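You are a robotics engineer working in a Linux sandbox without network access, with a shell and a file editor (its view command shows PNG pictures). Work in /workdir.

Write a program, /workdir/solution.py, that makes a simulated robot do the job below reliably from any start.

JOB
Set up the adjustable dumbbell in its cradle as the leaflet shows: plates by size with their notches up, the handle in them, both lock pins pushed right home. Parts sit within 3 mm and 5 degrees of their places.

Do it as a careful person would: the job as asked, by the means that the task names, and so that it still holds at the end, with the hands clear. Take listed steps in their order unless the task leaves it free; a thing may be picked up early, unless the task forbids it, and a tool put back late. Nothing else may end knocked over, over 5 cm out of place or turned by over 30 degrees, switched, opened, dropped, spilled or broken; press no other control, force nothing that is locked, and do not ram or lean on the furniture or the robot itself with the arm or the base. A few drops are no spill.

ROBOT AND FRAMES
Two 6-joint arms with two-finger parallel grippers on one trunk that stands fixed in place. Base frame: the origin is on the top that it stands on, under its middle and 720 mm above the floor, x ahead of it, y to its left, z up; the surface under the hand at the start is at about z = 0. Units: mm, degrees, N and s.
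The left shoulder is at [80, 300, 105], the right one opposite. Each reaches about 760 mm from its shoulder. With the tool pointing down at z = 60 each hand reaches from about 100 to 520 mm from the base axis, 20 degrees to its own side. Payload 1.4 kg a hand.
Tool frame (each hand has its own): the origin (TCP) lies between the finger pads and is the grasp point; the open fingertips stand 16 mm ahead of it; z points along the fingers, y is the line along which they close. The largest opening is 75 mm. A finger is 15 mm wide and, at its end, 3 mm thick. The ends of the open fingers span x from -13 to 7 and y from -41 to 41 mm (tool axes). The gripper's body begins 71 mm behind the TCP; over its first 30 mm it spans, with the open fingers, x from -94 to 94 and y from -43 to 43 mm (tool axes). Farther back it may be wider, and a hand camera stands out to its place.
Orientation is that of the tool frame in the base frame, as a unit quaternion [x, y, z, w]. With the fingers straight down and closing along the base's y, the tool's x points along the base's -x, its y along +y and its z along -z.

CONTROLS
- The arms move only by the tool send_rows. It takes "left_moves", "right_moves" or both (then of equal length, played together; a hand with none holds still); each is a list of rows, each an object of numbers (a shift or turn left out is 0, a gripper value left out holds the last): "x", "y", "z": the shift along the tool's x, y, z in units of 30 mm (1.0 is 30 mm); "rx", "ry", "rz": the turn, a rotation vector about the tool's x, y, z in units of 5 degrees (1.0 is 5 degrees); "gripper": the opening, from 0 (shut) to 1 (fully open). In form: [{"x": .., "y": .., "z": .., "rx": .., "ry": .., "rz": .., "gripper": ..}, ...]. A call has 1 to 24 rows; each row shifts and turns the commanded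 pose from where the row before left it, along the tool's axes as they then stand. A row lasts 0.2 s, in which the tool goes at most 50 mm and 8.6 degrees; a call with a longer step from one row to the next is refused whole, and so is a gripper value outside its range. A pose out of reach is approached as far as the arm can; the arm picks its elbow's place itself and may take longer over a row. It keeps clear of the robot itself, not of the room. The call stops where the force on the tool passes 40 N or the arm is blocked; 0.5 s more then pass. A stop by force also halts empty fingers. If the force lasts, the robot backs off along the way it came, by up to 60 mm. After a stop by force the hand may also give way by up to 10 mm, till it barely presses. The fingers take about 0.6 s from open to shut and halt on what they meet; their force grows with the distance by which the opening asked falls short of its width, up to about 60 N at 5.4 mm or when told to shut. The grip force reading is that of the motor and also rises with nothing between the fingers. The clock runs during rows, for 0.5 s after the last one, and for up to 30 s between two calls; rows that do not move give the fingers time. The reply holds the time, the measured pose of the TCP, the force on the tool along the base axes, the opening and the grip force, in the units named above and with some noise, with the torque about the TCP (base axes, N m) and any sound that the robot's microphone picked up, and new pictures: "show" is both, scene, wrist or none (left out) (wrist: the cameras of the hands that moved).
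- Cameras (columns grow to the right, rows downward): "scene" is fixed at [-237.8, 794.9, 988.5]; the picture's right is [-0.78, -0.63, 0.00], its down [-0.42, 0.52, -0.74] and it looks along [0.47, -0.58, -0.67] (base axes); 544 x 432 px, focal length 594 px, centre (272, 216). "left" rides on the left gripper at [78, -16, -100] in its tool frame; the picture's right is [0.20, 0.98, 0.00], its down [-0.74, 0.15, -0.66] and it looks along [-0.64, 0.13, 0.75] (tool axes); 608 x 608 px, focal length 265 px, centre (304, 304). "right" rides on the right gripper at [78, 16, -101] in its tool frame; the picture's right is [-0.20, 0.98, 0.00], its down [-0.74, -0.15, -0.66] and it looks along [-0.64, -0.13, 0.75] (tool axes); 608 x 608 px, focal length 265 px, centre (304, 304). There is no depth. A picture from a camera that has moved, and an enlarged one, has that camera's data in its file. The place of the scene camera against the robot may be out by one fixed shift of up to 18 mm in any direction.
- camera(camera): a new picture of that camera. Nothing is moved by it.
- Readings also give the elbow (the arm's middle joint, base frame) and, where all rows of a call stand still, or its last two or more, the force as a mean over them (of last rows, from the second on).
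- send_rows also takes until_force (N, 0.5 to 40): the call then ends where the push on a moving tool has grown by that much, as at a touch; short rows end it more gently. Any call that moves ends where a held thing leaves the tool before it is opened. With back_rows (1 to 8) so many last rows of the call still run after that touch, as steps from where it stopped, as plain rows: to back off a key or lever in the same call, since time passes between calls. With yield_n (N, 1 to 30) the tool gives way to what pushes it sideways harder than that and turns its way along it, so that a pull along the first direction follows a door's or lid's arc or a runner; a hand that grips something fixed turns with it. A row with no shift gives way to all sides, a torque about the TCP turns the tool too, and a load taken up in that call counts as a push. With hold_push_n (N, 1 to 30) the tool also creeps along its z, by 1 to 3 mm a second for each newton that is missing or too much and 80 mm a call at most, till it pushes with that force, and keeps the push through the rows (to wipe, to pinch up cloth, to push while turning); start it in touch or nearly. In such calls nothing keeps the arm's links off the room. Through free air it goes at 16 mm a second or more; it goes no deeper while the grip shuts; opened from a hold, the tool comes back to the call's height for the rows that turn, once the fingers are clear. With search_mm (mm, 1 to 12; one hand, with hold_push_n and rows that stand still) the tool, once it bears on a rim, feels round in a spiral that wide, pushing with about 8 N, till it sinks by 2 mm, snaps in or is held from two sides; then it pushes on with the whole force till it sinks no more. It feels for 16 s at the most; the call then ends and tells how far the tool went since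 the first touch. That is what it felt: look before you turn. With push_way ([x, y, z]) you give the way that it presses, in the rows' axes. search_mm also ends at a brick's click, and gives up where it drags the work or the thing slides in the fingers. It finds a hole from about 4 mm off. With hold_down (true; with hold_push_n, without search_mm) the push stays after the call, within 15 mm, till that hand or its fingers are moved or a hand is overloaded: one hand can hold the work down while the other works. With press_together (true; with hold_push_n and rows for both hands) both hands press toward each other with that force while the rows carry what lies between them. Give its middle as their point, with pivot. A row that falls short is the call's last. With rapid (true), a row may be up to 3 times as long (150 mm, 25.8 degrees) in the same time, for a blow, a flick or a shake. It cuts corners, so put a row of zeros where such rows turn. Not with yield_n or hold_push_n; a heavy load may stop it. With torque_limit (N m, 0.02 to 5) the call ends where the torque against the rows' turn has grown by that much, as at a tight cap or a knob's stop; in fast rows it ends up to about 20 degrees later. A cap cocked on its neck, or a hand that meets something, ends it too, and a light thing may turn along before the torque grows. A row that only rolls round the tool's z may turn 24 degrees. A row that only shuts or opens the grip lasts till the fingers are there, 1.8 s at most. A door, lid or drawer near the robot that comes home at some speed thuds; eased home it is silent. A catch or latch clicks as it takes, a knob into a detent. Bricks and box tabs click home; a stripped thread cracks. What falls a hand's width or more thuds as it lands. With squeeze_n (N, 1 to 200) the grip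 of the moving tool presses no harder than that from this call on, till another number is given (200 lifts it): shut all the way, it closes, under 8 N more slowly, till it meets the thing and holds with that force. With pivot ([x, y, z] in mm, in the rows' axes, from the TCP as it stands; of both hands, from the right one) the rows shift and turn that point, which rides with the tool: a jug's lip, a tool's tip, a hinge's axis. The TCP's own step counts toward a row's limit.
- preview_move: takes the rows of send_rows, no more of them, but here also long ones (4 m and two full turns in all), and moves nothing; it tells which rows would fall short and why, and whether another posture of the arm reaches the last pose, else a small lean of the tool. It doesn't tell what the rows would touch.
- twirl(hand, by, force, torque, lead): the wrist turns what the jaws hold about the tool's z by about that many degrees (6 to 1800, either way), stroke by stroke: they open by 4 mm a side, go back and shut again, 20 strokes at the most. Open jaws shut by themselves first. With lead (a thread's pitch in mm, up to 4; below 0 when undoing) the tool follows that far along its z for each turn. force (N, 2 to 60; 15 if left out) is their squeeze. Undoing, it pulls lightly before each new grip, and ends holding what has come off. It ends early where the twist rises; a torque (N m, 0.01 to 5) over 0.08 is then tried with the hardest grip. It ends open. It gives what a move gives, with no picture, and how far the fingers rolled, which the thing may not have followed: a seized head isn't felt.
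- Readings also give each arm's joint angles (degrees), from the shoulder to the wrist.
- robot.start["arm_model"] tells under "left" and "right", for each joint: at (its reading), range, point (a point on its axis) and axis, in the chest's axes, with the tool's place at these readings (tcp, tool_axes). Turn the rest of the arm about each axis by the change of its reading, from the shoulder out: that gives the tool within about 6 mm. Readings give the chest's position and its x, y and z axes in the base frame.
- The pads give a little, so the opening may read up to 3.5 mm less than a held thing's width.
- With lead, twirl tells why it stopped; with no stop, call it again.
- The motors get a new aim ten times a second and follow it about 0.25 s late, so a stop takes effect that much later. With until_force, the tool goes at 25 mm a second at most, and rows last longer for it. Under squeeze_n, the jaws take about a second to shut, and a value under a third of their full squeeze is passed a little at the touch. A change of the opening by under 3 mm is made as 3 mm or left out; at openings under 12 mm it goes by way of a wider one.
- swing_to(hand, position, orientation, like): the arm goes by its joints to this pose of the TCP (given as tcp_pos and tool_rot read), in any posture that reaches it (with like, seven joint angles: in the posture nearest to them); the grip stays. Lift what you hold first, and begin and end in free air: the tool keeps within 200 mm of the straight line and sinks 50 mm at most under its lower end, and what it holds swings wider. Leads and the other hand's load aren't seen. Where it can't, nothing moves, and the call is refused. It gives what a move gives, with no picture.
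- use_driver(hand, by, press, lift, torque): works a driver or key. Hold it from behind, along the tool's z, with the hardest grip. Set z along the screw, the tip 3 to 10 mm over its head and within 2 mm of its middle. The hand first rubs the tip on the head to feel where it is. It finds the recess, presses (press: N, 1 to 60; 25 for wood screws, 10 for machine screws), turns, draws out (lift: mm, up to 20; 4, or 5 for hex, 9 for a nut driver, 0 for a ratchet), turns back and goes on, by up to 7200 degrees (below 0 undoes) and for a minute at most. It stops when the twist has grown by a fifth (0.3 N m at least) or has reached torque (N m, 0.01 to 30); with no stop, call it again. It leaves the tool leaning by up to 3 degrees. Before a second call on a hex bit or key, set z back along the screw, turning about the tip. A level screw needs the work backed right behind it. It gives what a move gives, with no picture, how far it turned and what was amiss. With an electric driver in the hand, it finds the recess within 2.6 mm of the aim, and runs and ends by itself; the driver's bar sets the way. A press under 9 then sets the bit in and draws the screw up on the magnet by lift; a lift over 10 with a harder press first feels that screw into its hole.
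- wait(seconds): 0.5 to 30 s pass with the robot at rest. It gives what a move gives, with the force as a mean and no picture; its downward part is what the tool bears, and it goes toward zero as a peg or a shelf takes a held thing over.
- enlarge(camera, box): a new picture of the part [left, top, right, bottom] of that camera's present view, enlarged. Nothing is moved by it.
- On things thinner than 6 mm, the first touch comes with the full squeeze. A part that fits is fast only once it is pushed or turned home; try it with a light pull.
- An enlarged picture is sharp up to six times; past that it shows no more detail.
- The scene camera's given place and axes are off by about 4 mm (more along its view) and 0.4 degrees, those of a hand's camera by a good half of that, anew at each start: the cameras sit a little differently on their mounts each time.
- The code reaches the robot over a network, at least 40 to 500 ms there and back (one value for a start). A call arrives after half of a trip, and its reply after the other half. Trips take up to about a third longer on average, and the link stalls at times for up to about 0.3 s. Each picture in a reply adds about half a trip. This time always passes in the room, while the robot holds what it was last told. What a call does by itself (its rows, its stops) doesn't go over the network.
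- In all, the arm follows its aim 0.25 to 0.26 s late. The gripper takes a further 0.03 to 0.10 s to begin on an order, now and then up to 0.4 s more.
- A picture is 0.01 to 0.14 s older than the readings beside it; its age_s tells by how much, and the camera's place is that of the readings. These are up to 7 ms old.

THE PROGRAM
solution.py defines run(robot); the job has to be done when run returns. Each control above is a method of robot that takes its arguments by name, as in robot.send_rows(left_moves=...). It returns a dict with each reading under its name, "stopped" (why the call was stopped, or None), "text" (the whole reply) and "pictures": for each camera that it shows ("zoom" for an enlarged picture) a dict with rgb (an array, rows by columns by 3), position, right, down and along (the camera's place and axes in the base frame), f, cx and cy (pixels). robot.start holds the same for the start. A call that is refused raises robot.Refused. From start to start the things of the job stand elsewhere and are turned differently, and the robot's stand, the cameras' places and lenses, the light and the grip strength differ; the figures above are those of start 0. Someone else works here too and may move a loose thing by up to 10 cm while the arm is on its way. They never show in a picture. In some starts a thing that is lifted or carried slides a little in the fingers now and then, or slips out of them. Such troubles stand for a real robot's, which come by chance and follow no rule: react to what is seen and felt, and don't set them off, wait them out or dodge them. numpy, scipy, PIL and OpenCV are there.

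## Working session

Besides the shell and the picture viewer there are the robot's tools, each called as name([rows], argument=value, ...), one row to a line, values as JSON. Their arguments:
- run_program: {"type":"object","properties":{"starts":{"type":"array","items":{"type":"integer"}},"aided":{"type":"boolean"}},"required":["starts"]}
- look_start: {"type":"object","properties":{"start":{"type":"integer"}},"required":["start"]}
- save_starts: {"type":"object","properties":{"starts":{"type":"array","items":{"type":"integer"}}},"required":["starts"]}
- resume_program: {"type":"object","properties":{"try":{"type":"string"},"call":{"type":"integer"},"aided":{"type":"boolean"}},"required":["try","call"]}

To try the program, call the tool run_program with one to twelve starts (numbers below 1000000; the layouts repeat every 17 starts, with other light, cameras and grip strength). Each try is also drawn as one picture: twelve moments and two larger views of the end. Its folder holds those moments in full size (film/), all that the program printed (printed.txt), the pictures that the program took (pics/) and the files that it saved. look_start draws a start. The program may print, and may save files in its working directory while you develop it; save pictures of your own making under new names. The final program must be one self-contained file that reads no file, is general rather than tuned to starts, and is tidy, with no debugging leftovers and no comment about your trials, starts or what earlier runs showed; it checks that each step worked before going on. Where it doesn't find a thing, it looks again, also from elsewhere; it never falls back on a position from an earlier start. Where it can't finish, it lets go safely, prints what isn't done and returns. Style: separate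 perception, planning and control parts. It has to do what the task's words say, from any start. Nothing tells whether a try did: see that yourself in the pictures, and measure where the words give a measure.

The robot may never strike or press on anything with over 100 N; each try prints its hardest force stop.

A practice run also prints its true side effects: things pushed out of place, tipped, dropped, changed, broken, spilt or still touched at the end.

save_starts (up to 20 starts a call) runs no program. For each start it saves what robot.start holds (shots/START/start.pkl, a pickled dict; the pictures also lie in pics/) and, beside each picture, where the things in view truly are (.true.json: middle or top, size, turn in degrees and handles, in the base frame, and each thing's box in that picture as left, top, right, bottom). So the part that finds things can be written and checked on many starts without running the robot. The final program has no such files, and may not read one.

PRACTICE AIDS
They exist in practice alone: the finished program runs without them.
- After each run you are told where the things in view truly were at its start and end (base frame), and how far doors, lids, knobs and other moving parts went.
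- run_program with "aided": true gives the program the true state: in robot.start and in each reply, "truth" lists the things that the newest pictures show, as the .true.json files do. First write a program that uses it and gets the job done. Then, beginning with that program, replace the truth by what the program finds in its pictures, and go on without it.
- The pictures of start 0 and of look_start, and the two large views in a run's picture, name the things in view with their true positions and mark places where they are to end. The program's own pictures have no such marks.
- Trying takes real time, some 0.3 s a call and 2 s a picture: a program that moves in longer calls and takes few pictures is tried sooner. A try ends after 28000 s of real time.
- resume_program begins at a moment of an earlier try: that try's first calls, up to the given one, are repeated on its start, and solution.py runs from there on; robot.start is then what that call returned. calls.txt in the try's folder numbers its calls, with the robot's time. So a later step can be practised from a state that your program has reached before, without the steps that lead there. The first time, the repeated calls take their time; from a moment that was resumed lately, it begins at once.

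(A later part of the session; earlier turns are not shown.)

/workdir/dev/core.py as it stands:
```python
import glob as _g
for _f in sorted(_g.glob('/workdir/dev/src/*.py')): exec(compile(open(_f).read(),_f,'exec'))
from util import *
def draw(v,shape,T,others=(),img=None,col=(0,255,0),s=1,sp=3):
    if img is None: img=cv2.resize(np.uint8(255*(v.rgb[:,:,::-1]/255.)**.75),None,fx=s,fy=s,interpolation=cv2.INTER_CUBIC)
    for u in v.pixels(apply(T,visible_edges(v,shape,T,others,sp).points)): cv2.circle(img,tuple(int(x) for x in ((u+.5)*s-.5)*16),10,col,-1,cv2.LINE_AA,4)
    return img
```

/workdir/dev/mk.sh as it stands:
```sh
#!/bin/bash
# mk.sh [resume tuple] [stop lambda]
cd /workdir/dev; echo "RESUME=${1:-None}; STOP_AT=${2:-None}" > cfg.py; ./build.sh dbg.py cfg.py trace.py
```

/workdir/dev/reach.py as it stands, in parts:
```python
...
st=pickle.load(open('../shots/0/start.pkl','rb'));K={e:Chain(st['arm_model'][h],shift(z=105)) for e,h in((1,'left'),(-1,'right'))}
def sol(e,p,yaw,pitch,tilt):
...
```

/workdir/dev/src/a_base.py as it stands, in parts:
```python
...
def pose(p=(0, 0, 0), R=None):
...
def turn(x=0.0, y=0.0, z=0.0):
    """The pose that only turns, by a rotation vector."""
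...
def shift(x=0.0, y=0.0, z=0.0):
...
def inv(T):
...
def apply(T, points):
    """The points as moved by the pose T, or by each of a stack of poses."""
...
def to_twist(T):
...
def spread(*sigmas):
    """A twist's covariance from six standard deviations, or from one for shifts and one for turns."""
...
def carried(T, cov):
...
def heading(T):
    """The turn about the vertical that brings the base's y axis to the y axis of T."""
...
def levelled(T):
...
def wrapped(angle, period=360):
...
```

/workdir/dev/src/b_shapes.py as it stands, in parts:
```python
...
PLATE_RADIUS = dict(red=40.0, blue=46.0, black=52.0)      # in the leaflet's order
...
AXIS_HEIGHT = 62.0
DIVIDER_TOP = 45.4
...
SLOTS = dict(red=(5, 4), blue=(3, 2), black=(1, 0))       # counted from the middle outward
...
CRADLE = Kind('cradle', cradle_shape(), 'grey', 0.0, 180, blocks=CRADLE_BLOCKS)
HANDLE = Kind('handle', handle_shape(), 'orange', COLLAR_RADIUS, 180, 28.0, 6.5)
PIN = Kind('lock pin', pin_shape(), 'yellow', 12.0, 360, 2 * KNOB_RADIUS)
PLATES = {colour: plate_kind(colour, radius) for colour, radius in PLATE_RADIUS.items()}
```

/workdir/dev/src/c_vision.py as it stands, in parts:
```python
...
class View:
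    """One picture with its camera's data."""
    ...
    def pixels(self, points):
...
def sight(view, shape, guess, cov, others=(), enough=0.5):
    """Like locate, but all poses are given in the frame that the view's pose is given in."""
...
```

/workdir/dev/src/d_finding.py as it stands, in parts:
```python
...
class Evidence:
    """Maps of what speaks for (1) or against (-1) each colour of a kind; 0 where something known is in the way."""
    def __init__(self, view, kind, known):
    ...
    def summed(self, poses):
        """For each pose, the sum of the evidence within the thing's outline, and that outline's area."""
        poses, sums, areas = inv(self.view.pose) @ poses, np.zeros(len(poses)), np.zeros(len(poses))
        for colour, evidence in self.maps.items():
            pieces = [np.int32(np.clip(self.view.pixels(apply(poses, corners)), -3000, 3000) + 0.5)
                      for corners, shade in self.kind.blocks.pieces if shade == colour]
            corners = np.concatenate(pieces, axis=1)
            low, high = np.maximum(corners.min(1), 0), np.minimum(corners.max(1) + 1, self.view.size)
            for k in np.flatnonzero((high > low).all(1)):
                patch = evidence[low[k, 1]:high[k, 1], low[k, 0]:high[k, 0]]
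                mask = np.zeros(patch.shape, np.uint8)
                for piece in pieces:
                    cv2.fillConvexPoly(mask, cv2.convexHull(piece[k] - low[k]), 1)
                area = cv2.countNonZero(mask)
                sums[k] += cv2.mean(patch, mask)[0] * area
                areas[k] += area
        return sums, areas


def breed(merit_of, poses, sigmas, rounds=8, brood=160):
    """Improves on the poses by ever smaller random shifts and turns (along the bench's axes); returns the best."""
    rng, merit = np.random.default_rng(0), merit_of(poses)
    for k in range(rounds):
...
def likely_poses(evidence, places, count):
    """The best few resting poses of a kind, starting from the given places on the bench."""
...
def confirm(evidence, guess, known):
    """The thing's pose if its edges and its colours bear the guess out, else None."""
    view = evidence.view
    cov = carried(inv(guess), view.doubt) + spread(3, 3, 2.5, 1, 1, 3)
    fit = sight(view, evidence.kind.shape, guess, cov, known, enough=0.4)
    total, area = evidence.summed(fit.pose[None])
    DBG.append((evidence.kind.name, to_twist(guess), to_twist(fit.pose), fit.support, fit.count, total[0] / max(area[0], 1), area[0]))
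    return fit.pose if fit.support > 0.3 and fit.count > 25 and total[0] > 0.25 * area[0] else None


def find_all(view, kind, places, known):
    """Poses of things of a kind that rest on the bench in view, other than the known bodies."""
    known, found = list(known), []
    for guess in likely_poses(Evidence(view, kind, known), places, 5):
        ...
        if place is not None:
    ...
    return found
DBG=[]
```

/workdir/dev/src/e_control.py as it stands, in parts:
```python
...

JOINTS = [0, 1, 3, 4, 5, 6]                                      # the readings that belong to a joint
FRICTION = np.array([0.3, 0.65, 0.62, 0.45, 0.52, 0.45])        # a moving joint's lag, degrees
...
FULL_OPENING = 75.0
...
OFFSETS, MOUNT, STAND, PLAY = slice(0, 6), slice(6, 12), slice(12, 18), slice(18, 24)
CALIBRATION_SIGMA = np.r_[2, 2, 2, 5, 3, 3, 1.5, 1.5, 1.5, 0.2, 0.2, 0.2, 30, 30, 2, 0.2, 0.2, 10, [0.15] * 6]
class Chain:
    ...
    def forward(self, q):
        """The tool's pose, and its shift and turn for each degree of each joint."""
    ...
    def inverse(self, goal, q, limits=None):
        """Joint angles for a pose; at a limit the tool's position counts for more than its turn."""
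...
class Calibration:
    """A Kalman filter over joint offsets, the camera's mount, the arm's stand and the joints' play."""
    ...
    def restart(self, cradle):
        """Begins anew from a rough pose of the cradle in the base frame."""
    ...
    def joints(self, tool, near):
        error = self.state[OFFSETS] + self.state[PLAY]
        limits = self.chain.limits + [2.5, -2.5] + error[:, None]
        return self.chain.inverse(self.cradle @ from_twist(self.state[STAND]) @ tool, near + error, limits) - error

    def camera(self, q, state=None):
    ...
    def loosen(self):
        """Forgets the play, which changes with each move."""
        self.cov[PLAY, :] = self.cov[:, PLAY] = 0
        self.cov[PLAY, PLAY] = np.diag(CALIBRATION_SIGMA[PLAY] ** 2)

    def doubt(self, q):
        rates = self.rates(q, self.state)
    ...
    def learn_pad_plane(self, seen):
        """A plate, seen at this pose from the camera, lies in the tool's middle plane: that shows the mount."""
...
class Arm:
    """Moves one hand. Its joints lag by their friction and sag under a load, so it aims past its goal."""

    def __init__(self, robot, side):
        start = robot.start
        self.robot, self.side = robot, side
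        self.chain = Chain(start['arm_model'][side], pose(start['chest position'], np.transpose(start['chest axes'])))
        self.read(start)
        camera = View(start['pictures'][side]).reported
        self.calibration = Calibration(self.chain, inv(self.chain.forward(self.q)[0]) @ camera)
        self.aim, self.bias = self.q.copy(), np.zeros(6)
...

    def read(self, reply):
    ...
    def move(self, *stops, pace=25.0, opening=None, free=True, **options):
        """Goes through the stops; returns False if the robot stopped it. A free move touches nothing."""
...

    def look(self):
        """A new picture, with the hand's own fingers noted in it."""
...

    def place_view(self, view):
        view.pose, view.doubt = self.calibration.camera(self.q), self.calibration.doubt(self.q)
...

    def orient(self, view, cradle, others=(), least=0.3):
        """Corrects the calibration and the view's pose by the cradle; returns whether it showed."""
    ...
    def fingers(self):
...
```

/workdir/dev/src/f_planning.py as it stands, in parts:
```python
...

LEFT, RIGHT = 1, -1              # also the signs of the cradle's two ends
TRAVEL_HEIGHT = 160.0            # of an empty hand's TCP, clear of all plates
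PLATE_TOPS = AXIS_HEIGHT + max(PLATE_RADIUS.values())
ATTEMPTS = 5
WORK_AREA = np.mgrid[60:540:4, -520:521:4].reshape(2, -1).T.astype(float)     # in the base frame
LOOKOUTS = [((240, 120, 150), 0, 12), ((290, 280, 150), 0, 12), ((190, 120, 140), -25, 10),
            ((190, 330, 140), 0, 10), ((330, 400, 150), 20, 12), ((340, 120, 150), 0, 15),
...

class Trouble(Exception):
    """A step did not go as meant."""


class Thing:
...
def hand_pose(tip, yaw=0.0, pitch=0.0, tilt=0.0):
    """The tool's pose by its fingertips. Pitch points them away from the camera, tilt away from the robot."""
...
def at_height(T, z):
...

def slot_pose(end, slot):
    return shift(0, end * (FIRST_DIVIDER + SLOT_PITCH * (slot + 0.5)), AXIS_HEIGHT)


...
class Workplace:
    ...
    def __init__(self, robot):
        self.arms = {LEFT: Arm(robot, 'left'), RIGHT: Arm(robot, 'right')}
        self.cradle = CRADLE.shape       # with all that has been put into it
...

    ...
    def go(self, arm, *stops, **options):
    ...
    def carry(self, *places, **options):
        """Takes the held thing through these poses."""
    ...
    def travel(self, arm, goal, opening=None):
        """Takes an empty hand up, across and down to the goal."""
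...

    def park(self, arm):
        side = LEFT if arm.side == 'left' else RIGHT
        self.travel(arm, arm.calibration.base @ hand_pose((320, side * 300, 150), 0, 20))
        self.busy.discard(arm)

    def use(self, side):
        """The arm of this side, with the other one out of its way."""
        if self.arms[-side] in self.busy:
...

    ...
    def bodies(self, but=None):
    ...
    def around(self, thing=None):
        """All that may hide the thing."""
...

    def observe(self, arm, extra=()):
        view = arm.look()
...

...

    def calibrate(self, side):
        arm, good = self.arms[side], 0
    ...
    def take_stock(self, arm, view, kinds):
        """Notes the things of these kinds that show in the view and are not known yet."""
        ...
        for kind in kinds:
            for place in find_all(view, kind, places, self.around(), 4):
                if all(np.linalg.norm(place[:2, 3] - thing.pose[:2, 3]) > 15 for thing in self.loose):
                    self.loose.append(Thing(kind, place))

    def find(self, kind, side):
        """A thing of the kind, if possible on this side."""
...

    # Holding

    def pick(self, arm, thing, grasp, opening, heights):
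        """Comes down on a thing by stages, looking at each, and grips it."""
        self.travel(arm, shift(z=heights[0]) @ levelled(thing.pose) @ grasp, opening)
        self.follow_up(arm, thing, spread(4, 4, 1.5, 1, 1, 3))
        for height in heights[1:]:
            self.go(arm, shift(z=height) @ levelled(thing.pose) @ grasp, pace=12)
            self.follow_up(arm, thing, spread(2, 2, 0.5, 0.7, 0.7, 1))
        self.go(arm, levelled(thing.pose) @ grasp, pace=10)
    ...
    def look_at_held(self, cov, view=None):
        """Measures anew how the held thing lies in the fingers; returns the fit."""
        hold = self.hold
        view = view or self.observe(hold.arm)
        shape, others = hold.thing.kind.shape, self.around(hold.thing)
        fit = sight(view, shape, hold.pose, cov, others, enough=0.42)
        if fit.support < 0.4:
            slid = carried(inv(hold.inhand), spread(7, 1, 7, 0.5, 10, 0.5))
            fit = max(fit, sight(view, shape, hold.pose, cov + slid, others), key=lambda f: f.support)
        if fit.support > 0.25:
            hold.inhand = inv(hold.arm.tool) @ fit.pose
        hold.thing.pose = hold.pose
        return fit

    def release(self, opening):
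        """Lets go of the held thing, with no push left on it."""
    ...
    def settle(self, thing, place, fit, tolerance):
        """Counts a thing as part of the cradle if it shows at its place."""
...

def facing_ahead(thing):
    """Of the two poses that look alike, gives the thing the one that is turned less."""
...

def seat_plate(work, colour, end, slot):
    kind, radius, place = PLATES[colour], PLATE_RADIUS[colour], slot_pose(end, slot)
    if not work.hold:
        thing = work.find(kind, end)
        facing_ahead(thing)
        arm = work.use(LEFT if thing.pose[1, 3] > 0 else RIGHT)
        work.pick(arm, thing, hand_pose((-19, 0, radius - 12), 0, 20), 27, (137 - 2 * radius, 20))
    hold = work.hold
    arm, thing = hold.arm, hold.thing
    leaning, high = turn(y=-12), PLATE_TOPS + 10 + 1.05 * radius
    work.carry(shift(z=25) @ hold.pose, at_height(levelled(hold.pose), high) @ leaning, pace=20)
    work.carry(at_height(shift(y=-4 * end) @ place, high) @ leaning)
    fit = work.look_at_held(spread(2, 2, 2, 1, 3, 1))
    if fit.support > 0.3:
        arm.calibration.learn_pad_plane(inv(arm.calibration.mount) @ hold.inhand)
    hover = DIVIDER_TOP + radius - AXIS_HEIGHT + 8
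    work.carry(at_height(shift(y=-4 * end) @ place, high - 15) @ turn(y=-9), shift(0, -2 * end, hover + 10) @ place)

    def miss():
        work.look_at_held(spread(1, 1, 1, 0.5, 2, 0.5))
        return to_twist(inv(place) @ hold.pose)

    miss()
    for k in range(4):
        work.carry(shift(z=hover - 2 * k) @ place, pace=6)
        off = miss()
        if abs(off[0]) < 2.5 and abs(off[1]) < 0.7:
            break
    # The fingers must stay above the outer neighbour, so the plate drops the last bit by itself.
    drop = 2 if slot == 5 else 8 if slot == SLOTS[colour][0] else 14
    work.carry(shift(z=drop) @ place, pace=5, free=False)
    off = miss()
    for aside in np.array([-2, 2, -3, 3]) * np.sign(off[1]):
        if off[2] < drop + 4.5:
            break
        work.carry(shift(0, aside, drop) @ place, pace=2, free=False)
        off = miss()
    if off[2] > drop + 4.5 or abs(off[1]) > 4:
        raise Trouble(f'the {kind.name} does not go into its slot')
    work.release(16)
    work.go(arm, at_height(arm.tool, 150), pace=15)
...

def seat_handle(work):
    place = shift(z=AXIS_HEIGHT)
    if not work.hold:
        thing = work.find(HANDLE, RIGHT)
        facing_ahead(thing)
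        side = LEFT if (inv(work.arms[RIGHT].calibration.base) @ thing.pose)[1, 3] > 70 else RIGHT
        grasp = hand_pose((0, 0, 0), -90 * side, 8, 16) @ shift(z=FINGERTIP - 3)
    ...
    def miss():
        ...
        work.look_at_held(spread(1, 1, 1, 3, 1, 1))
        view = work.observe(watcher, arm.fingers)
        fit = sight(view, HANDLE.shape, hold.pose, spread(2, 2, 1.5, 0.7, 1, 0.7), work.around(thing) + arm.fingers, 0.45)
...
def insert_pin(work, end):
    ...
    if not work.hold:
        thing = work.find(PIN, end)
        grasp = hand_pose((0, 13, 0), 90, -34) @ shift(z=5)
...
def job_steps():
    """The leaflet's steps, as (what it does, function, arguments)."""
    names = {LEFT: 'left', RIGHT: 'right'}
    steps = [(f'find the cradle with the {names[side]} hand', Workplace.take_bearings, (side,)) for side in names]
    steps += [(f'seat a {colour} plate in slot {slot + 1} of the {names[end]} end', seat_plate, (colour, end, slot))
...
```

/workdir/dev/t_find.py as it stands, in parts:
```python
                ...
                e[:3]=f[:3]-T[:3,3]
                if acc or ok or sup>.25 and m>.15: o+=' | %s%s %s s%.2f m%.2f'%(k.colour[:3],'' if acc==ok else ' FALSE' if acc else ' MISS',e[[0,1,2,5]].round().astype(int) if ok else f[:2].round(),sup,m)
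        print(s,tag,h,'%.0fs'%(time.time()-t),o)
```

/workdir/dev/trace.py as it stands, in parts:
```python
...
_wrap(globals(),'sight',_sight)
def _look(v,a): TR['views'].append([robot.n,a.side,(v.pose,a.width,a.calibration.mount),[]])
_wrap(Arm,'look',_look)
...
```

```bash
cd /workdir/dev; export OMP_NUM_THREADS=1 OPENBLAS_NUM_THREADS=1; python3 - <<'P'
s=open('src/d_finding.py').read()
s=s.replace('''    view = evidence.view
    cov = carried(inv(guess), view.doubt) + spread(3, 3, 2.5, 1, 1, 3)
    fit = sight(view, evidence.kind.shape, guess, cov, known, enough=0.4)
    total, area = evidence.summed(fit.pose[None])
    DBG.append((evidence.kind.name, to_twist(guess), to_twist(fit.pose), fit.support, fit.count, total[0] / max(area[0], 1), area[0]))
    return fit.pose if fit.support > 0.3 and fit.count > 25 and total[0] > 0.25 * area[0] else None
''','''    if evidence.mean(guess) < 0.12:
        return None
    view = evidence.view
    cov = carried(inv(guess), view.doubt) + spread(3, 3, 2.5, 1, 1, 3)
    fit = sight(view, evidence.kind.shape, guess, cov, known, enough=0.4)
    DBG.append((evidence.kind.name, to_twist(guess), to_twist(fit.pose), fit.support, fit.count, evidence.mean(fit.pose), 0))
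    return fit.pose if fit.support > 0.33 and fit.count > 25 and evidence.mean(fit.pose) > 0.15 else None
''').replace('''        return sums, areas
''','''        return sums, areas

    def mean(self, T):
        total, area = self.summed(T[None])
        return total[0] / max(area[0], 1)
''')
open('src/d_finding.py','w').write(s)
P
sed -i "s/o+=' | %s%s %s s%.2f m%.2f'%(k.colour\[:3\],/o+='|%s%s %s %.2f %.2f'%(k.colour[:3],/; s/e\[\[0,1,2,5\]\].round().astype(int) if ok/','.join('%.0f'%x for x in e[[0,1,2,5]]) if ok/" t_find.py
python3 -W ignore t_find.py rackB red,blue,black | head -6;python3 -W ignore t_find.py pin,pin2,handle,watch orange,yellow | sort -k2,2 -s
```

```text
2 rackB l 2s |red 1,-1,-3,0 0.57 0.55|red -1,-1,0,-0 0.63 0.70|blu 1,-2,-3,-1 0.58 0.40|bla 2,-1,-3,-0 0.63 0.48|bla 0,-2,-2,-1 0.55 0.50
2 rackB r 1s |red 2,-1,-2,-0 0.51 0.69|red 1,-0,-1,-1 0.64 0.70|blu 2,-1,-1,-0 0.44 0.75|blu 1,1,1,-0 0.58 0.60|bla 2,0,-1,-0 0.67 0.72|bla 2,-0,-1,-1 0.79 0.39
3 rackB l 1s |red 3,1,-3,1 0.57 0.56|red 1,-1,-1,1 0.56 0.72|blu 2,-0,-2,1 0.58 0.45|blu 3,1,-2,1 0.46 0.23|bla 3,1,-2,0 0.65 0.31|bla 1,-2,1,-0 0.43 0.55
3 rackB r 1s |red 2,-1,-1,-0 0.47 0.66|red 1,-0,-1,-1 0.68 0.76|blu 2,-1,-0,-1 0.45 0.74|blu 1,-0,1,-0 0.56 0.63|bla 2,-0,-0,-0 0.66 0.70|bla 2,-2,-0,-1 0.82 0.42
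5 rackB l 1s |red -1,1,-3,1 0.57 0.54|red -3,-0,1,-1 0.46 0.81|blu -1,0,-2,-0 0.62 0.38|bla -1,1,-2,0 0.62 0.28|bla -3,-1,-0,0 0.48 0.50
5 rackB r 1s |red 2,-1,-2,-0 0.46 0.64|red 1,-0,-1,-0 0.58 0.76|blu 2,-2,-2,-0 0.47 0.74|blu -0,0,-1,-1 0.55 0.61|bla 1,-0,-0,-0 0.64 0.73|bla 1,-2,-1,-1 0.83 0.43
2 handle l 0s |ora 1,-1,-1,-1 0.64 0.29
2 handle r 0s |ora 1,1,-1,-0 0.51 0.37
3 handle l 0s |ora 1,-2,-0,-0 0.62 0.42
3 handle r 0s |ora 1,0,-1,-0 0.62 0.46
5 handle l 0s |ora 1,-1,-1,0 0.70 0.49
5 handle r 0s |ora 1,1,-0,0 0.56 0.38
28 handle l 0s |ora -1,-2,-3,1 0.67 0.67
28 handle r 0s |ora 0,1,-1,0 0.76 0.47
40 handle l 1s |ora 1,-1,-1,-1 0.70 0.29
40 handle r 1s |ora 1,1,-1,-0 0.65 0.39
59 handle l 0s |ora 0,-0,-1,-0 0.64 0.44
59 handle r 0s |ora 1,1,-1,0 0.71 0.32
2 pin l 0s |yel 4,3,0,-1 0.58 0.44
2 pin r 0s |yel 2,-2,-1,0 0.45 0.44
3 pin l 0s |yel 4,2,0,-1 0.47 0.55
3 pin r 0s |yel 3,-2,-1,0 0.42 0.43
5 pin l 0s |yel -2,1,-1,-0 0.48 0.52
5 pin r 0s |yel 3,-2,-1,-0 0.43 0.38
28 pin l 0s |yel 3,3,-0,-1 0.50 0.36
28 pin r 0s |yel -0,-2,-1,-1 0.59 0.55
40 pin l 0s |yel 2,2,-0,-1 0.54 0.54
40 pin r 0s |yel 1,-2,-1,-0 0.42 0.39
59 pin l 0s |yel 2,2,-0,-0 0.50 0.53
59 pin r 0s |yel 2,-2,-1,0 0.56 0.43
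2 pin2 l 0s |yel 1,3,0,-0 0.53 0.63
2 pin2 r 1s |yel MISS -12,-9,0,54 0.15 0.55
3 pin2 l 0s |yel -0,3,0,-0 0.46 0.65
3 pin2 r 0s |yel 2,-3,-0,0 0.43 0.60
5 pin2 l 1s |ora -3,-12,-6,0 0.58 0.36|yel 0,3,0,1 0.44 0.67
5 pin2 r 1s |ora 1,3,-1,-0 0.76 0.32|yel 4,-2,0,-0 0.50 0.29
28 pin2 l 1s |ora -1,-3,-0,1 0.71 0.45|yel 5,2,0,-0 0.45 0.38
28 pin2 r 0s |ora -1,6,-3,0 0.84 0.31|yel 2,-3,0,2 0.41 0.52
40 pin2 l 0s |yel 2,2,0,-0 0.52 0.65
40 pin2 r 0s |yel 1,-3,-0,-0 0.47 0.48
59 pin2 l 0s |yel 2,3,0,-0 0.46 0.63
59 pin2 r 0s |yel 2,-3,0,0 0.50 0.51
2 watch l 0s |ora -1,-4,-2,-1 0.79 0.47
2 watch r 0s |ora -0,3,-2,-0 0.74 0.48
3 watch l 0s |ora -3,-8,-3,-0 0.70 0.50
3 watch r 0s |ora -0,3,-2,-1 0.69 0.53
5 watch l 0s |ora FALSE [-180.  -42.] 0.42 0.55
5 watch r 0s |ora -0,2,-1,-0 0.66 0.50
28 watch l 0s |ora 0,-2,0,-2 0.44 0.50
28 watch r 0s |ora -1,5,-2,0 0.75 0.46
40 watch l 0s |ora -1,-5,-3,-0 0.85 0.50
40 watch r 0s |ora -1,4,-2,-0 0.81 0.47
59 watch l 0s |ora -1,-4,-3,0 0.80 0.48
59 watch r 0s |ora -1,5,-3,-0 0.87 0.43
```

```bash
cd /workdir/dev; export OMP_NUM_THREADS=1 OPENBLAS_NUM_THREADS=1; cat > /tmp/t.py <<'P'
import sys;sys.path.insert(0,'/workdir/dev')
from reach import *
M={e:inv(K[e].forward(K[e].at)[0])@View(st['pictures'][h]).reported for e,h in((1,'left'),(-1,'right'))}
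for tip,yaw,pitch,tilt in[((0,235,215),90,35,18),((-30,220,200),75,32,10),((-30,220,200),70,32,15),((-40,200,195),70,30,5),((-40,200,195),72,30,12),((-20,200,195),75,30,15),((-60,200,195),65,30,5)]:
    o=''
    for e in(1,-1):
        C=hand_pose(np.multiply(tip,[1,e,1]),-yaw*e,pitch,tilt)@M[e];P=apply(inv(C),[(0,-e*120,62),(0,-e*120,180)]);o+=' cam %s px %s'%(C[:3,3].round(),(P[:,:2]/P[:,2:]*265+304).round().ravel())
        for y0 in(-20,-120): o+=' %d/%d'%sol(e,(350+tip[0],y0+e*tip[1],tip[2]),-yaw*e,pitch,tilt)[1:]
    print(tip,yaw,pitch,tilt,o)
P
python3 -W ignore /tmp/t.py
```

```text
(0, 235, 215) 90 35 18  cam [-30. 366. 259.] px [258. 261. 268. 320.] 12/3 25/3 cam [ -30. -367.  258.] px [351. 261. 341. 321.] 5/3 -11/3
(-30, 220, 200) 75 32 10  cam [-87. 340. 249.] px [237. 265. 236. 329.] 18/3 28/3 cam [ -87. -340.  248.] px [372. 265. 373. 329.] 12/3 -3/3
(-30, 220, 200) 70 32 15  cam [-101.  336.  241.] px [213. 258. 217. 324.] 26/3 35/3 cam [-101. -336.  240.] px [396. 258. 391. 325.] 20/3 3/3
(-40, 200, 195) 70 30 5  cam [-103.  314.  252.] px [234. 269. 227. 336.] 17/3 25/3 cam [-103. -314.  251.] px [374. 270. 382. 337.] 12/3 0/3
(-40, 200, 195) 72 30 12  cam [-105.  315.  245.] px [231. 267. 233. 334.] 23/3 31/3 cam [-105. -316.  244.] px [377. 267. 376. 335.] 18/3 3/3
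(-20, 200, 195) 75 30 15  cam [-82. 318. 243.] px [225. 268. 230. 336.] 26/3 33/3 cam [ -82. -318.  242.] px [383. 268. 379. 336.] 21/3 6/3
(-60, 200, 195) 65 30 5  cam [-132.  308.  252.] px [229. 268. 221. 334.] 19/3 27/3 cam [-133. -308.  250.] px [379. 268. 387. 335.] 14/3 0/3
```

```bash
cd /workdir/dev; export OMP_NUM_THREADS=1 OPENBLAS_NUM_THREADS=1; cat > /tmp/t.py <<'P'
import sys;sys.path.insert(0,'/workdir/dev')
from reach import *
import itertools
M={e:inv(K[e].forward(K[e].at)[0])@View(st['pictures'][h]).reported for e,h in((1,'left'),(-1,'right'))}
R=[]
for x,y,z,yaw,pitch,tilt in itertools.product((-20,20),(170,210),(200,230),(60,70,80,90),(35,45,55),(10,20,30)):
    e=-1;C=hand_pose((x,e*y,z),-yaw*e,pitch,tilt)@M[e];P=apply(inv(C),[(-60,-e*120,30),(60,-e*120,30),(-60,-e*120,190),(60,-e*120,190)]);px=P[:,:2]/P[:,2:]*265+304
    free=((px[:,1]<245)|(np.abs(px[:,0]-304)<52)).all()
    if not free: continue
    m=[sol(e,(350+x,y0+e*y,z),-yaw*e,pitch,tilt)[1:] for e in(1,-1) for y0 in(-20,-120)]
    R.append((min(a for a,b in m),(x,y,z,yaw,pitch,tilt),C[:3,3].round(),px.round().ravel(),[b for a,b in m]))
for r in sorted(R,key=lambda r:-r[0])[:10]: print('%.0f'%r[0],*r[1:4],np.array(r[4]))
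P
python3 -W ignore /tmp/t.py
```

```text
25 (20, 170, 230, 60, 55, 20) [ -59. -284.  203.] [562.  69. 435.  90. 507. 233. 406. 223.] [2 2 4 4]
17 (20, 170, 230, 60, 55, 10) [ -63. -284.  218.] [521.  64. 405. 103. 503. 221. 400. 228.] [4 3 4 3]
17 (-20, 170, 230, 60, 55, 30) [ -94. -284.  190.] [550.  82. 433.  80. 473. 236. 386. 212.] [2 2 2 4]
17 (-20, 170, 230, 60, 55, 20) [ -99. -284.  203.] [513.  77. 403.  95. 469. 229. 379. 220.] [2 2 4 3]
13 (20, 210, 230, 60, 55, 20) [ -59. -324.  203.] [556.  88. 441. 103. 507. 234. 413. 225.] [4 2 4 3]
10 (20, 170, 230, 70, 55, 20) [ -40. -297.  211.] [498. 106. 394. 111. 459. 243. 370. 231.] [4 2 4 3]
9 (-20, 170, 230, 60, 55, 10) [-103. -284.  218.] [477.  79. 376. 113. 464. 223. 374. 230.] [3 2 3 3]
4 (20, 210, 230, 60, 55, 10) [ -63. -324.  218.] [519.  82. 413. 115. 503. 223. 408. 229.] [4 3 3 3]
2 (-20, 170, 230, 70, 55, 30) [ -75. -297.  201.] [489. 115. 393. 102. 430. 245. 352. 220.] [2 2 4 5]
1 (20, 170, 230, 70, 55, 10) [ -42. -297.  221.] [466.  97. 368. 121. 455. 232. 365. 236.] [3 3 3 3]
```

```bash
cd /workdir/dev; export OMP_NUM_THREADS=1 OPENBLAS_NUM_THREADS=1; python3 - <<'P'
s=open('src/e_control.py').read()
a=s.index("    def look(self):");b=s.index("    def place_view")
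s=s[:a]+'''    def look(self, point=None, radius=None):
        """A new picture, with the hand's own fingers noted in it; enlarged round a point if one is given."""
        if point is None:
            view = self.wide = View(self.robot.camera(camera=self.side)['pictures'][self.side])
        else:
            point = apply(inv(self.calibration.camera(self.q)), point)
            half = np.clip(radius * self.wide.f / point[2], 55, 200)
            middle = np.clip(self.wide.pixels(point), half, self.wide.size - half)
            box = np.r_[middle - half, middle + half].astype(int).tolist()
            view = View(self.robot.enlarge(camera=self.side, box=box)['pictures']['zoom'])
        self.q = self.chain.inverse(view.reported @ inv(self.calibration.nominal_mount), self.q)
        self.calibration.loosen()
        self.place_view(view)
        return view

'''+s[b:]
s=s.replace("        camera = View(start['pictures'][side]).reported\n        self.calibration = Calibration(self.chain, inv(self.chain.forward(self.q)[0]) @ camera)","        self.wide = View(start['pictures'][side])\n        self.calibration = Calibration(self.chain, inv(self.chain.forward(self.q)[0]) @ self.wide.reported)")
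s=s.replace("limits = self.chain.limits + [2.5, -2.5] + error[:, None]","limits = self.chain.limits + [4, -4] + error[:, None]")
s=s.replace('''        self.cov[PLAY, PLAY] = np.diag(CALIBRATION_SIGMA[PLAY] ** 2)
''','''        self.cov[PLAY, PLAY] = np.diag(CALIBRATION_SIGMA[PLAY] ** 2)
        self.cov[OFFSETS, OFFSETS] += np.eye(6) * 0.03 ** 2
''').replace('"""Forgets the play, which changes with each move."""','"""Forgets the play, which changes with each move, and lets the offsets drift."""')
open('src/e_control.py','w').write(s)

s=open('src/d_finding.py').read()
s=s.replace("    DBG.append((evidence.kind.name, to_twist(guess), to_twist(fit.pose), fit.support, fit.count, evidence.mean(fit.pose), 0))\n","").replace("DBG=[]\n","")
s=s.replace('''def find_all(''','''def find_near(view, kind, guess, sigmas, known):
    """The pose of a thing that should lie about at the guess, or None."""
    evidence = Evidence(view, kind, known)
    return confirm(evidence, breed(lambda tried: evidence.summed(tried)[0], guess[None], sigmas, 6, 100), known)


def find_all(''')
open('src/d_finding.py','w').write(s)

s=open('src/f_planning.py').read()
a=s.index("LOOKOUTS =");b=s.index("class Trouble")
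s=s[:a]+'''# Where a hand looks from, as (fingertips, yaw, pitch) for the left hand; the right one mirrors them.
FIRST_LOOKOUTS = [((345, 110, 150), 0, 15), ((345, 210, 150), 0, 15), ((270, 110, 150), 0, 15),
                  ((420, 150, 150), 0, 22), ((345, 330, 150), 0, 15), ((190, 200, 150), 0, 15)]      # base frame
LOOKOUTS = dict(behind=((90, 275, 165), 0, 22), far_behind=((100, 370, 165), 10, 25), beside=((10, 260, 160), 0, 15),
                before=((-100, 270, 150), 0, 12), middle=((-130, 70, 150), -60, 12), near=((-190, 150, 150), -30, 15),
                over=((60, 70, 175), -20, 25), across=((-70, 300, 155), -70, 15), outside=((-90, 380, 160), 10, 15))


'''+s[b:]
a=s.index("    def park(");b=s.index("    def use(")
s=s[:a]+'''    def park(self, arm):
        """Takes a hand up out of the way, to where it overlooks the cradle's other end."""
        self.travel(arm, hand_pose((-20, arm.sign * 170, 230), -60 * arm.sign, 55, 20), FULL_OPENING)
        self.busy.discard(arm)
        self.observe(arm)

'''+s[b:]
a=s.index("    def observe(");b=s.index("    def calibrate(")
s=s[:a]+'''    def observe(self, arm, *zoom):
        view = arm.look(*zoom)
        arm.orient(view, self.cradle, self.bodies() + self.arms[-arm.sign].fingers)
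        return view

    def go_to_lookout(self, side, lookout, frame=np.eye(4)):
        (x, y, z), yaw, pitch = lookout
        arm = self.use(side)
        self.travel(arm, frame @ hand_pose((x, side * y, z), side * yaw, pitch), FULL_OPENING)
        return arm

    def take_bearings(self, side):
        """Finds the cradle and calibrates the arm by several views of it."""
        for lookout in FIRST_LOOKOUTS:
            self.arms[side].calibration.restart(np.eye(4))
            arm = self.go_to_lookout(side, lookout)
            view = arm.look()
            for guess in likely_poses(Evidence(view, CRADLE, []), WORK_AREA[::3], 2):
                arm.calibration.restart(facing_ahead(guess))
                arm.place_view(view)
                if arm.orient(view, self.cradle, least=0.42):
                    if self.calibrate(side):
                        return
                    break
        arm.calibration.restart(np.eye(4))
        self.busy.discard(arm)
        raise Trouble('the cradle was not found')

'''+s[b:]
s=s.replace("find_all(view, kind, places, self.around(), 4)","find_all(view, kind, places, self.around())").replace("self.loose.append(Thing(kind, place))","self.loose.append(Thing(kind, facing_ahead(place, kind.period)))")
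a=s.index("    def find(self");b=s.index("    # Holding")
s=s[:a]+'''    def find(self, kind, sides, first):
        """A thing of the kind on one of these sides; looks from the named lookout first, then from all."""
        def known():
            things = [thing for thing in self.loose
                      if thing.kind is kind and any(side * thing.pose[1, 3] > -60 for side in sides)]
            return min(things, key=lambda thing: abs(thing.pose[1, 3]), default=None)
        for side in sides:
            for name in sorted(LOOKOUTS, key=lambda name: name != first):
                if not known():
                    arm = self.go_to_lookout(side, LOOKOUTS[name])
                    self.take_stock(arm, self.observe(arm), PLATES.values() if kind in PLATES.values() else [kind])
        if not known():
            raise Trouble(f'no {kind.name} was found')
        return known()

    def follow_up(self, arm, thing, slack):
        """Looks again at a thing on the bench; if it is gone, looks round for it and gives up this go."""
        view = self.observe(arm)
        place = find_near(view, thing.kind, thing.pose, np.multiply(slack, [1, 1, 0, 0, 0, 0.7]), self.around(thing))
        if place is None or np.linalg.norm(place[:2, 3] - thing.pose[:2, 3]) > 6 * slack:
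            self.loose.remove(thing)
            self.take_stock(arm, view, [thing.kind])
            raise Trouble(f'the {thing.kind.name} is not where it was')
        thing.pose = place

    def measure(self, arm, thing, guess):
        """A plate's pose over the cradle: its face as the other hand sees it, its edge as this hand does."""
        shape, others = thing.kind.shape, self.around(thing)
        view = self.observe(self.arms[-arm.sign], (0, guess[1, 3], 90), 150)
        face = sight(view, shape, guess, spread(6, 1, 6, 0.7, 10, 0.7), others + arm.fingers)
        if face.support < 0.3:
            return sight(self.observe(arm), shape, guess, spread(2, 2, 2, 1, 3, 1), others)
        return sight(self.observe(arm), shape, face.pose, spread(0.8, 2, 0.8, 1, 0.7, 1), others)

'''+s[b:]
s=s.replace("self.follow_up(arm, thing, spread(4, 4, 1.5, 1, 1, 3))","self.follow_up(arm, thing, 5)").replace("self.follow_up(arm, thing, spread(2, 2, 0.5, 0.7, 0.7, 1))","self.follow_up(arm, thing, 2)")
a=s.index("def facing_ahead");b=s.index("def seat_plate")
s=s[:a]+s[b:]
s=s.replace('''def slot_pose(''','''def facing_ahead(T, period=180):
    """Of the poses that look alike, the one that is turned least."""
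    return shift(*T[:3, 3]) @ turn(z=wrapped(heading(T), period) - heading(T)) @ pose(R=T[:3, :3])


def slot_pose(''')
a=s.index("def seat_plate");b=s.index("def seat_handle")
s=s[:a]+'''def seat_plate(work, colour, end, slot):
    kind, radius, place = PLATES[colour], PLATE_RADIUS[colour], slot_pose(end, slot)
    arm = work.use(end)
    if not work.hold:
        thing = work.find(kind, [end], 'behind')
        work.pick(arm, thing, hand_pose((-19, 0, radius - 12), 0, 20), 27, (137 - 2 * radius, 20))
    hold = work.hold
    thing = hold.thing
    leaning, high = turn(y=-12), PLATE_TOPS + 10 + 1.05 * radius
    hover = DIVIDER_TOP + radius - AXIS_HEIGHT + 8
    work.carry(shift(z=25) @ hold.pose, at_height(levelled(hold.pose), high) @ leaning, pace=20)
    work.carry(at_height(shift(y=-4 * end) @ place, high) @ leaning)
    work.carry(shift(0, -4 * end, hover + 14) @ place, pace=15)

    def miss(closely=False):
        if closely:
            work.note_held(work.measure(arm, thing, hold.pose))
        else:
            work.look_at_held(spread(0.7, 1, 0.7, 0.5, 0.7, 0.5))
        return to_twist(inv(place) @ hold.pose)

    miss(closely=True)
    arm.calibration.learn_pad_plane(inv(arm.calibration.mount) @ hold.inhand)
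    for k in range(4):
        work.carry(shift(z=hover - 2 * k) @ place, pace=6)
        off = miss()
        if abs(off[0]) < 2.5 and abs(off[1]) < 0.7:
            break
    # The fingers must stay above the outer neighbour, so the plate drops the last bit by itself.
    drop = 2 if slot == 5 else 8 if slot == SLOTS[colour][0] else 14
    work.carry(shift(z=drop) @ place, pace=5, free=False)
    off = miss(closely=True)
    for aside in np.array([-2, 2, -3, 3]) * np.sign(off[1]):
        if off[2] < drop + 4.5:
            break
        work.carry(shift(0, aside, drop) @ place, pace=2, free=False)
        off = miss(closely=True)
    if off[2] > drop + 4.5 or abs(off[1]) > 4:
        raise Trouble(f'the {kind.name} does not go into its slot')
    work.release(16)
    work.go(arm, at_height(arm.tool, 150), pace=15)
    thing.pose = place
    work.settle(thing, place, work.measure(arm, thing, place), [3.5, 3, 3, 4, 4, 4])


'''+s[b:]
s=s.replace('''        if fit.support > 0.25:
            hold.inhand = inv(hold.arm.tool) @ fit.pose
        hold.thing.pose = hold.pose
        return fit
''','''        self.note_held(fit)

    def note_held(self, fit):
        hold = self.hold
        if fit.support > 0.25:
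            hold.inhand = inv(hold.arm.tool) @ fit.pose
        hold.thing.pose = hold.pose
''').replace('''        shape, others = hold.thing.kind.shape, self.around(hold.thing)
        fit = sight(view, shape, hold.pose, cov, others, enough=0.42)
        if fit.support < 0.4:
            slid = carried(inv(hold.inhand), spread(7, 1, 7, 0.5, 10, 0.5))
            fit = max(fit, sight(view, shape, hold.pose, cov + slid, others), key=lambda f: f.support)
        self.note_held(fit)
''','''        self.note_held(sight(view, hold.thing.kind.shape, hold.pose, cov, self.around(hold.thing), enough=0.42))
''').replace('"""Measures anew how the held thing lies in the fingers; returns the fit."""','"""Measures anew how the held thing lies in the fingers."""')
s=s.replace('''        thing = work.find(HANDLE, RIGHT)
        facing_ahead(thing)
''','''        thing = work.find(HANDLE, [RIGHT, LEFT], 'middle')
''').replace("    side = LEFT if arm.side == 'left' else RIGHT\n    watcher","    side = arm.sign\n    watcher").replace("work.observe(watcher, arm.fingers)","work.observe(watcher)").replace("work.find(PIN, end)","work.find(PIN, [end], 'before')")
s=s.replace("{LEFT: Arm(robot, 'left'), RIGHT: Arm(robot, 'right')}","{sign: Arm(robot, sign) for sign in SIDE_NAMES}")
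s=s.replace("LEFT, RIGHT = 1, -1              # also the signs of the cradle's two ends\n","").replace("    names = {LEFT: 'left', RIGHT: 'right'}\n","    names = SIDE_NAMES\n")
open('src/f_planning.py','w').write(s)
s=open('src/e_control.py').read()
s=s.replace("JOINTS = [0","LEFT, RIGHT = 1, -1                                              # also the signs of the cradle's two ends\nSIDE_NAMES = {LEFT: 'left', RIGHT: 'right'}\nJOINTS = [0")
s=s.replace('''    def __init__(self, robot, side):
        start = robot.start
        self.robot, self.side = robot, side
''','''    def __init__(self, robot, sign):
        start, side = robot.start, SIDE_NAMES[sign]
        self.robot, self.sign, self.side = robot, sign, side
''')
open('src/e_control.py','w').write(s)
s=open('trace.py').read()
s=s.replace("def _look(v,a): TR['views'].append([robot.n,a.side,(v.pose,a.width,a.calibration.mount),[]])","def _look(v,a,*z): TR['views'].append([robot.n,a.side,(v.pose,a.width,a.calibration.mount),[]])")
open('trace.py','w').write(s)
s=open('show.py').read()
s=s.replace("'(left|right)\\.png'","r'(left|right|zoom).*png'")
open('show.py','w').write(s)
P
ls ../runs/016_start2/pics | sed -n 18,24p; ./mk.sh None None
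```

```text
015_left.png
018_left.json
018_left.png
020_left.json
020_left.png
023_left.json
023_left.png
```

run_program(starts=[3,28], aided=true)

```text
start 3: the program ran to its end; ended at 742 s after 473 calls; force stops 0; side effects: none; picture: runs/017_start3/film.png
truly, at the start (base frame, mm): large weight plate middle [455.0, 312.0, 57.0], turned -90.0 degrees; large weight plate middle [455.0, 198.0, 57.0], turned -90.0 degrees; medium weight plate middle [455.0, 350.0, 51.0], turned -90.0 degrees; medium weight plate middle [455.0, 236.0, 51.0], turned -90.0 degrees; small weight plate middle [455.0, 160.0, 45.0], turned -90.0 degrees; small weight plate middle [455.0, 274.0, 45.0], turned -90.0 degrees; lock pin middle [230.0, 268.0, 12.0], turned -1.0 degrees; large weight plate middle [455.0, -390.0, 57.0], turned -90.0 degrees; large weight plate middle [455.0, -276.0, 57.0], turned -90.0 degrees; medium weight plate middle [455.0, -238.0, 51.0], turned -90.0 degrees; medium weight plate middle [455.0, -352.0, 51.0], turned -90.0 degrees; small weight plate middle [455.0, -200.0, 45.0], turned -90.0 degrees; small weight plate middle [455.0, -314.0, 45.0], turned -90.0 degrees; lock pin middle [230.0, -308.0, 12.0], turned -179.0 degrees; dumbbell handle middle [203.0, -51.0, 40.0], turned 68.0 degrees; steel handle weight middle [230.0, 495.0, 50.0], turned -90.0 degrees
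truly, at the end (base frame, mm): large weight plate middle [350.0, 64.0, 62.0], turned -90.0 degrees; large weight plate middle [350.0, 78.0, 62.0], turned -90.0 degrees; medium weight plate middle [350.0, 91.0, 62.0], turned -90.0 degrees; medium weight plate middle [350.0, 105.0, 62.0], turned -90.0 degrees; small weight plate middle [350.0, 132.0, 62.0], turned -90.0 degrees; small weight plate middle [350.0, 119.0, 62.0], turned -90.0 degrees; lock pin middle [350.0, 101.0, 35.0], turned 0.0 degrees; large weight plate middle [349.0, -104.0, 62.0], turned -90.0 degrees; large weight plate middle [349.0, -117.0, 62.0], turned -90.0 degrees; medium weight plate middle [349.0, -145.0, 62.0], turned -90.0 degrees; medium weight plate middle [350.0, -131.0, 62.0], turned -90.0 degrees; small weight plate middle [349.0, -173.0, 62.0], turned -90.0 degrees; small weight plate middle [350.0, -159.0, 62.0], turned -90.0 degrees; lock pin middle [230.0, -308.0, 12.0], turned -179.0 degrees; dumbbell handle middle [350.0, -20.0, 62.0], turned 90.0 degrees; dumbbell leaflet middle [629.0, -20.0, 133.0], turned -90.0 degrees
Trouble: the black plate does not go into its slot.
Trouble: the lock pin does not sit right.
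Trouble: the lock pin is not where it was.
Trouble: the lock pin is not where it was.
Trouble: the lock pin is not where it was.
Trouble: the left arm was stopped: out of reach.
Not done: push the left lock pin home; push the right lock pin home

start 28: the program ran to its end; ended at 220 s after 149 calls; force stops 0; side effects: none; picture: runs/017_start28/film.png
truly, at the start (base frame, mm): large weight plate middle [455.0, 212.0, 57.0], turned -90.0 degrees; large weight plate middle [455.0, 98.0, 57.0], turned -90.0 degrees; medium weight plate middle [455.0, 250.0, 51.0], turned -90.0 degrees; medium weight plate middle [455.0, 136.0, 51.0], turned -90.0 degrees; small weight plate middle [455.0, 60.0, 45.0], turned -90.0 degrees; small weight plate middle [455.0, 174.0, 45.0], turned -90.0 degrees; lock pin middle [230.0, 168.0, 12.0], turned -1.0 degrees; large weight plate middle [455.0, -490.0, 57.0], turned -90.0 degrees; large weight plate middle [455.0, -376.0, 57.0], turned -90.0 degrees; medium weight plate middle [455.0, -338.0, 51.0], turned -90.0 degrees; medium weight plate middle [455.0, -452.0, 51.0], turned -90.0 degrees; small weight plate middle [455.0, -300.0, 45.0], turned -90.0 degrees; small weight plate middle [455.0, -414.0, 45.0], turned -90.0 degrees; lock pin middle [230.0, -408.0, 12.0], turned -179.0 degrees; dumbbell handle middle [140.0, -50.0, 40.0], turned 96.0 degrees; white rope cord middle [417.0, 465.0, 3.0]
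truly, at the end (base frame, mm): large weight plate middle [455.0, 212.0, 57.0], turned -90.0 degrees; large weight plate middle [455.0, 98.0, 57.0], turned -90.0 degrees; medium weight plate middle [455.0, 250.0, 51.0], turned -90.0 degrees; medium weight plate middle [455.0, 136.0, 51.0], turned -90.0 degrees; small weight plate middle [350.0, 32.0, 62.0], turned -90.0 degrees; small weight plate middle [455.0, 174.0, 45.0], turned -90.0 degrees; lock pin middle [230.0, 168.0, 12.0], turned -1.0 degrees; large weight plate middle [455.0, -490.0, 57.0], turned -90.0 degrees; large weight plate middle [455.0, -376.0, 57.0], turned -90.0 degrees; medium weight plate middle [455.0, -338.0, 51.0], turned -90.0 degrees; medium weight plate middle [455.0, -452.0, 51.0], turned -90.0 degrees; small weight plate middle [455.0, -300.0, 45.0], turned -90.0 degrees; small weight plate middle [455.0, -414.0, 45.0], turned -90.0 degrees; lock pin middle [230.0, -408.0, 12.0], turned -179.0 degrees; dumbbell handle middle [140.0, -50.0, 40.0], turned 96.0 degrees; dumbbell leaflet middle [626.0, -136.0, 133.0], turned -88.0 degrees
Trouble: the red plate does not go into its slot.
Trouble: the red plate does not go into its slot.
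Trouble: the red plate does not go into its slot.
Trouble: the red plate does not go into its slot.
Trouble: the red plate does not go into its slot.
Not done: seat a red plate in slot 6 of the left end; seat a red plate in slot 5 of the left end; seat a red plate in slot 6 of the right end; seat a red plate in slot 5 of the right end; seat a blue plate in slot 4 of the left end; seat a blue plate in slot 3 of the left end; seat a blue plate in slot 4 of the right end; seat a blue plate in slot 3 of the right end; seat a black plate in slot 2 of the left end; seat a black plate in slot 1 of the left end; seat a black plate in slot 2 of the right end; seat a black plate in slot 1 of the right end; lay the handle in the plates; push the left lock pin home; push the right lock pin home
```

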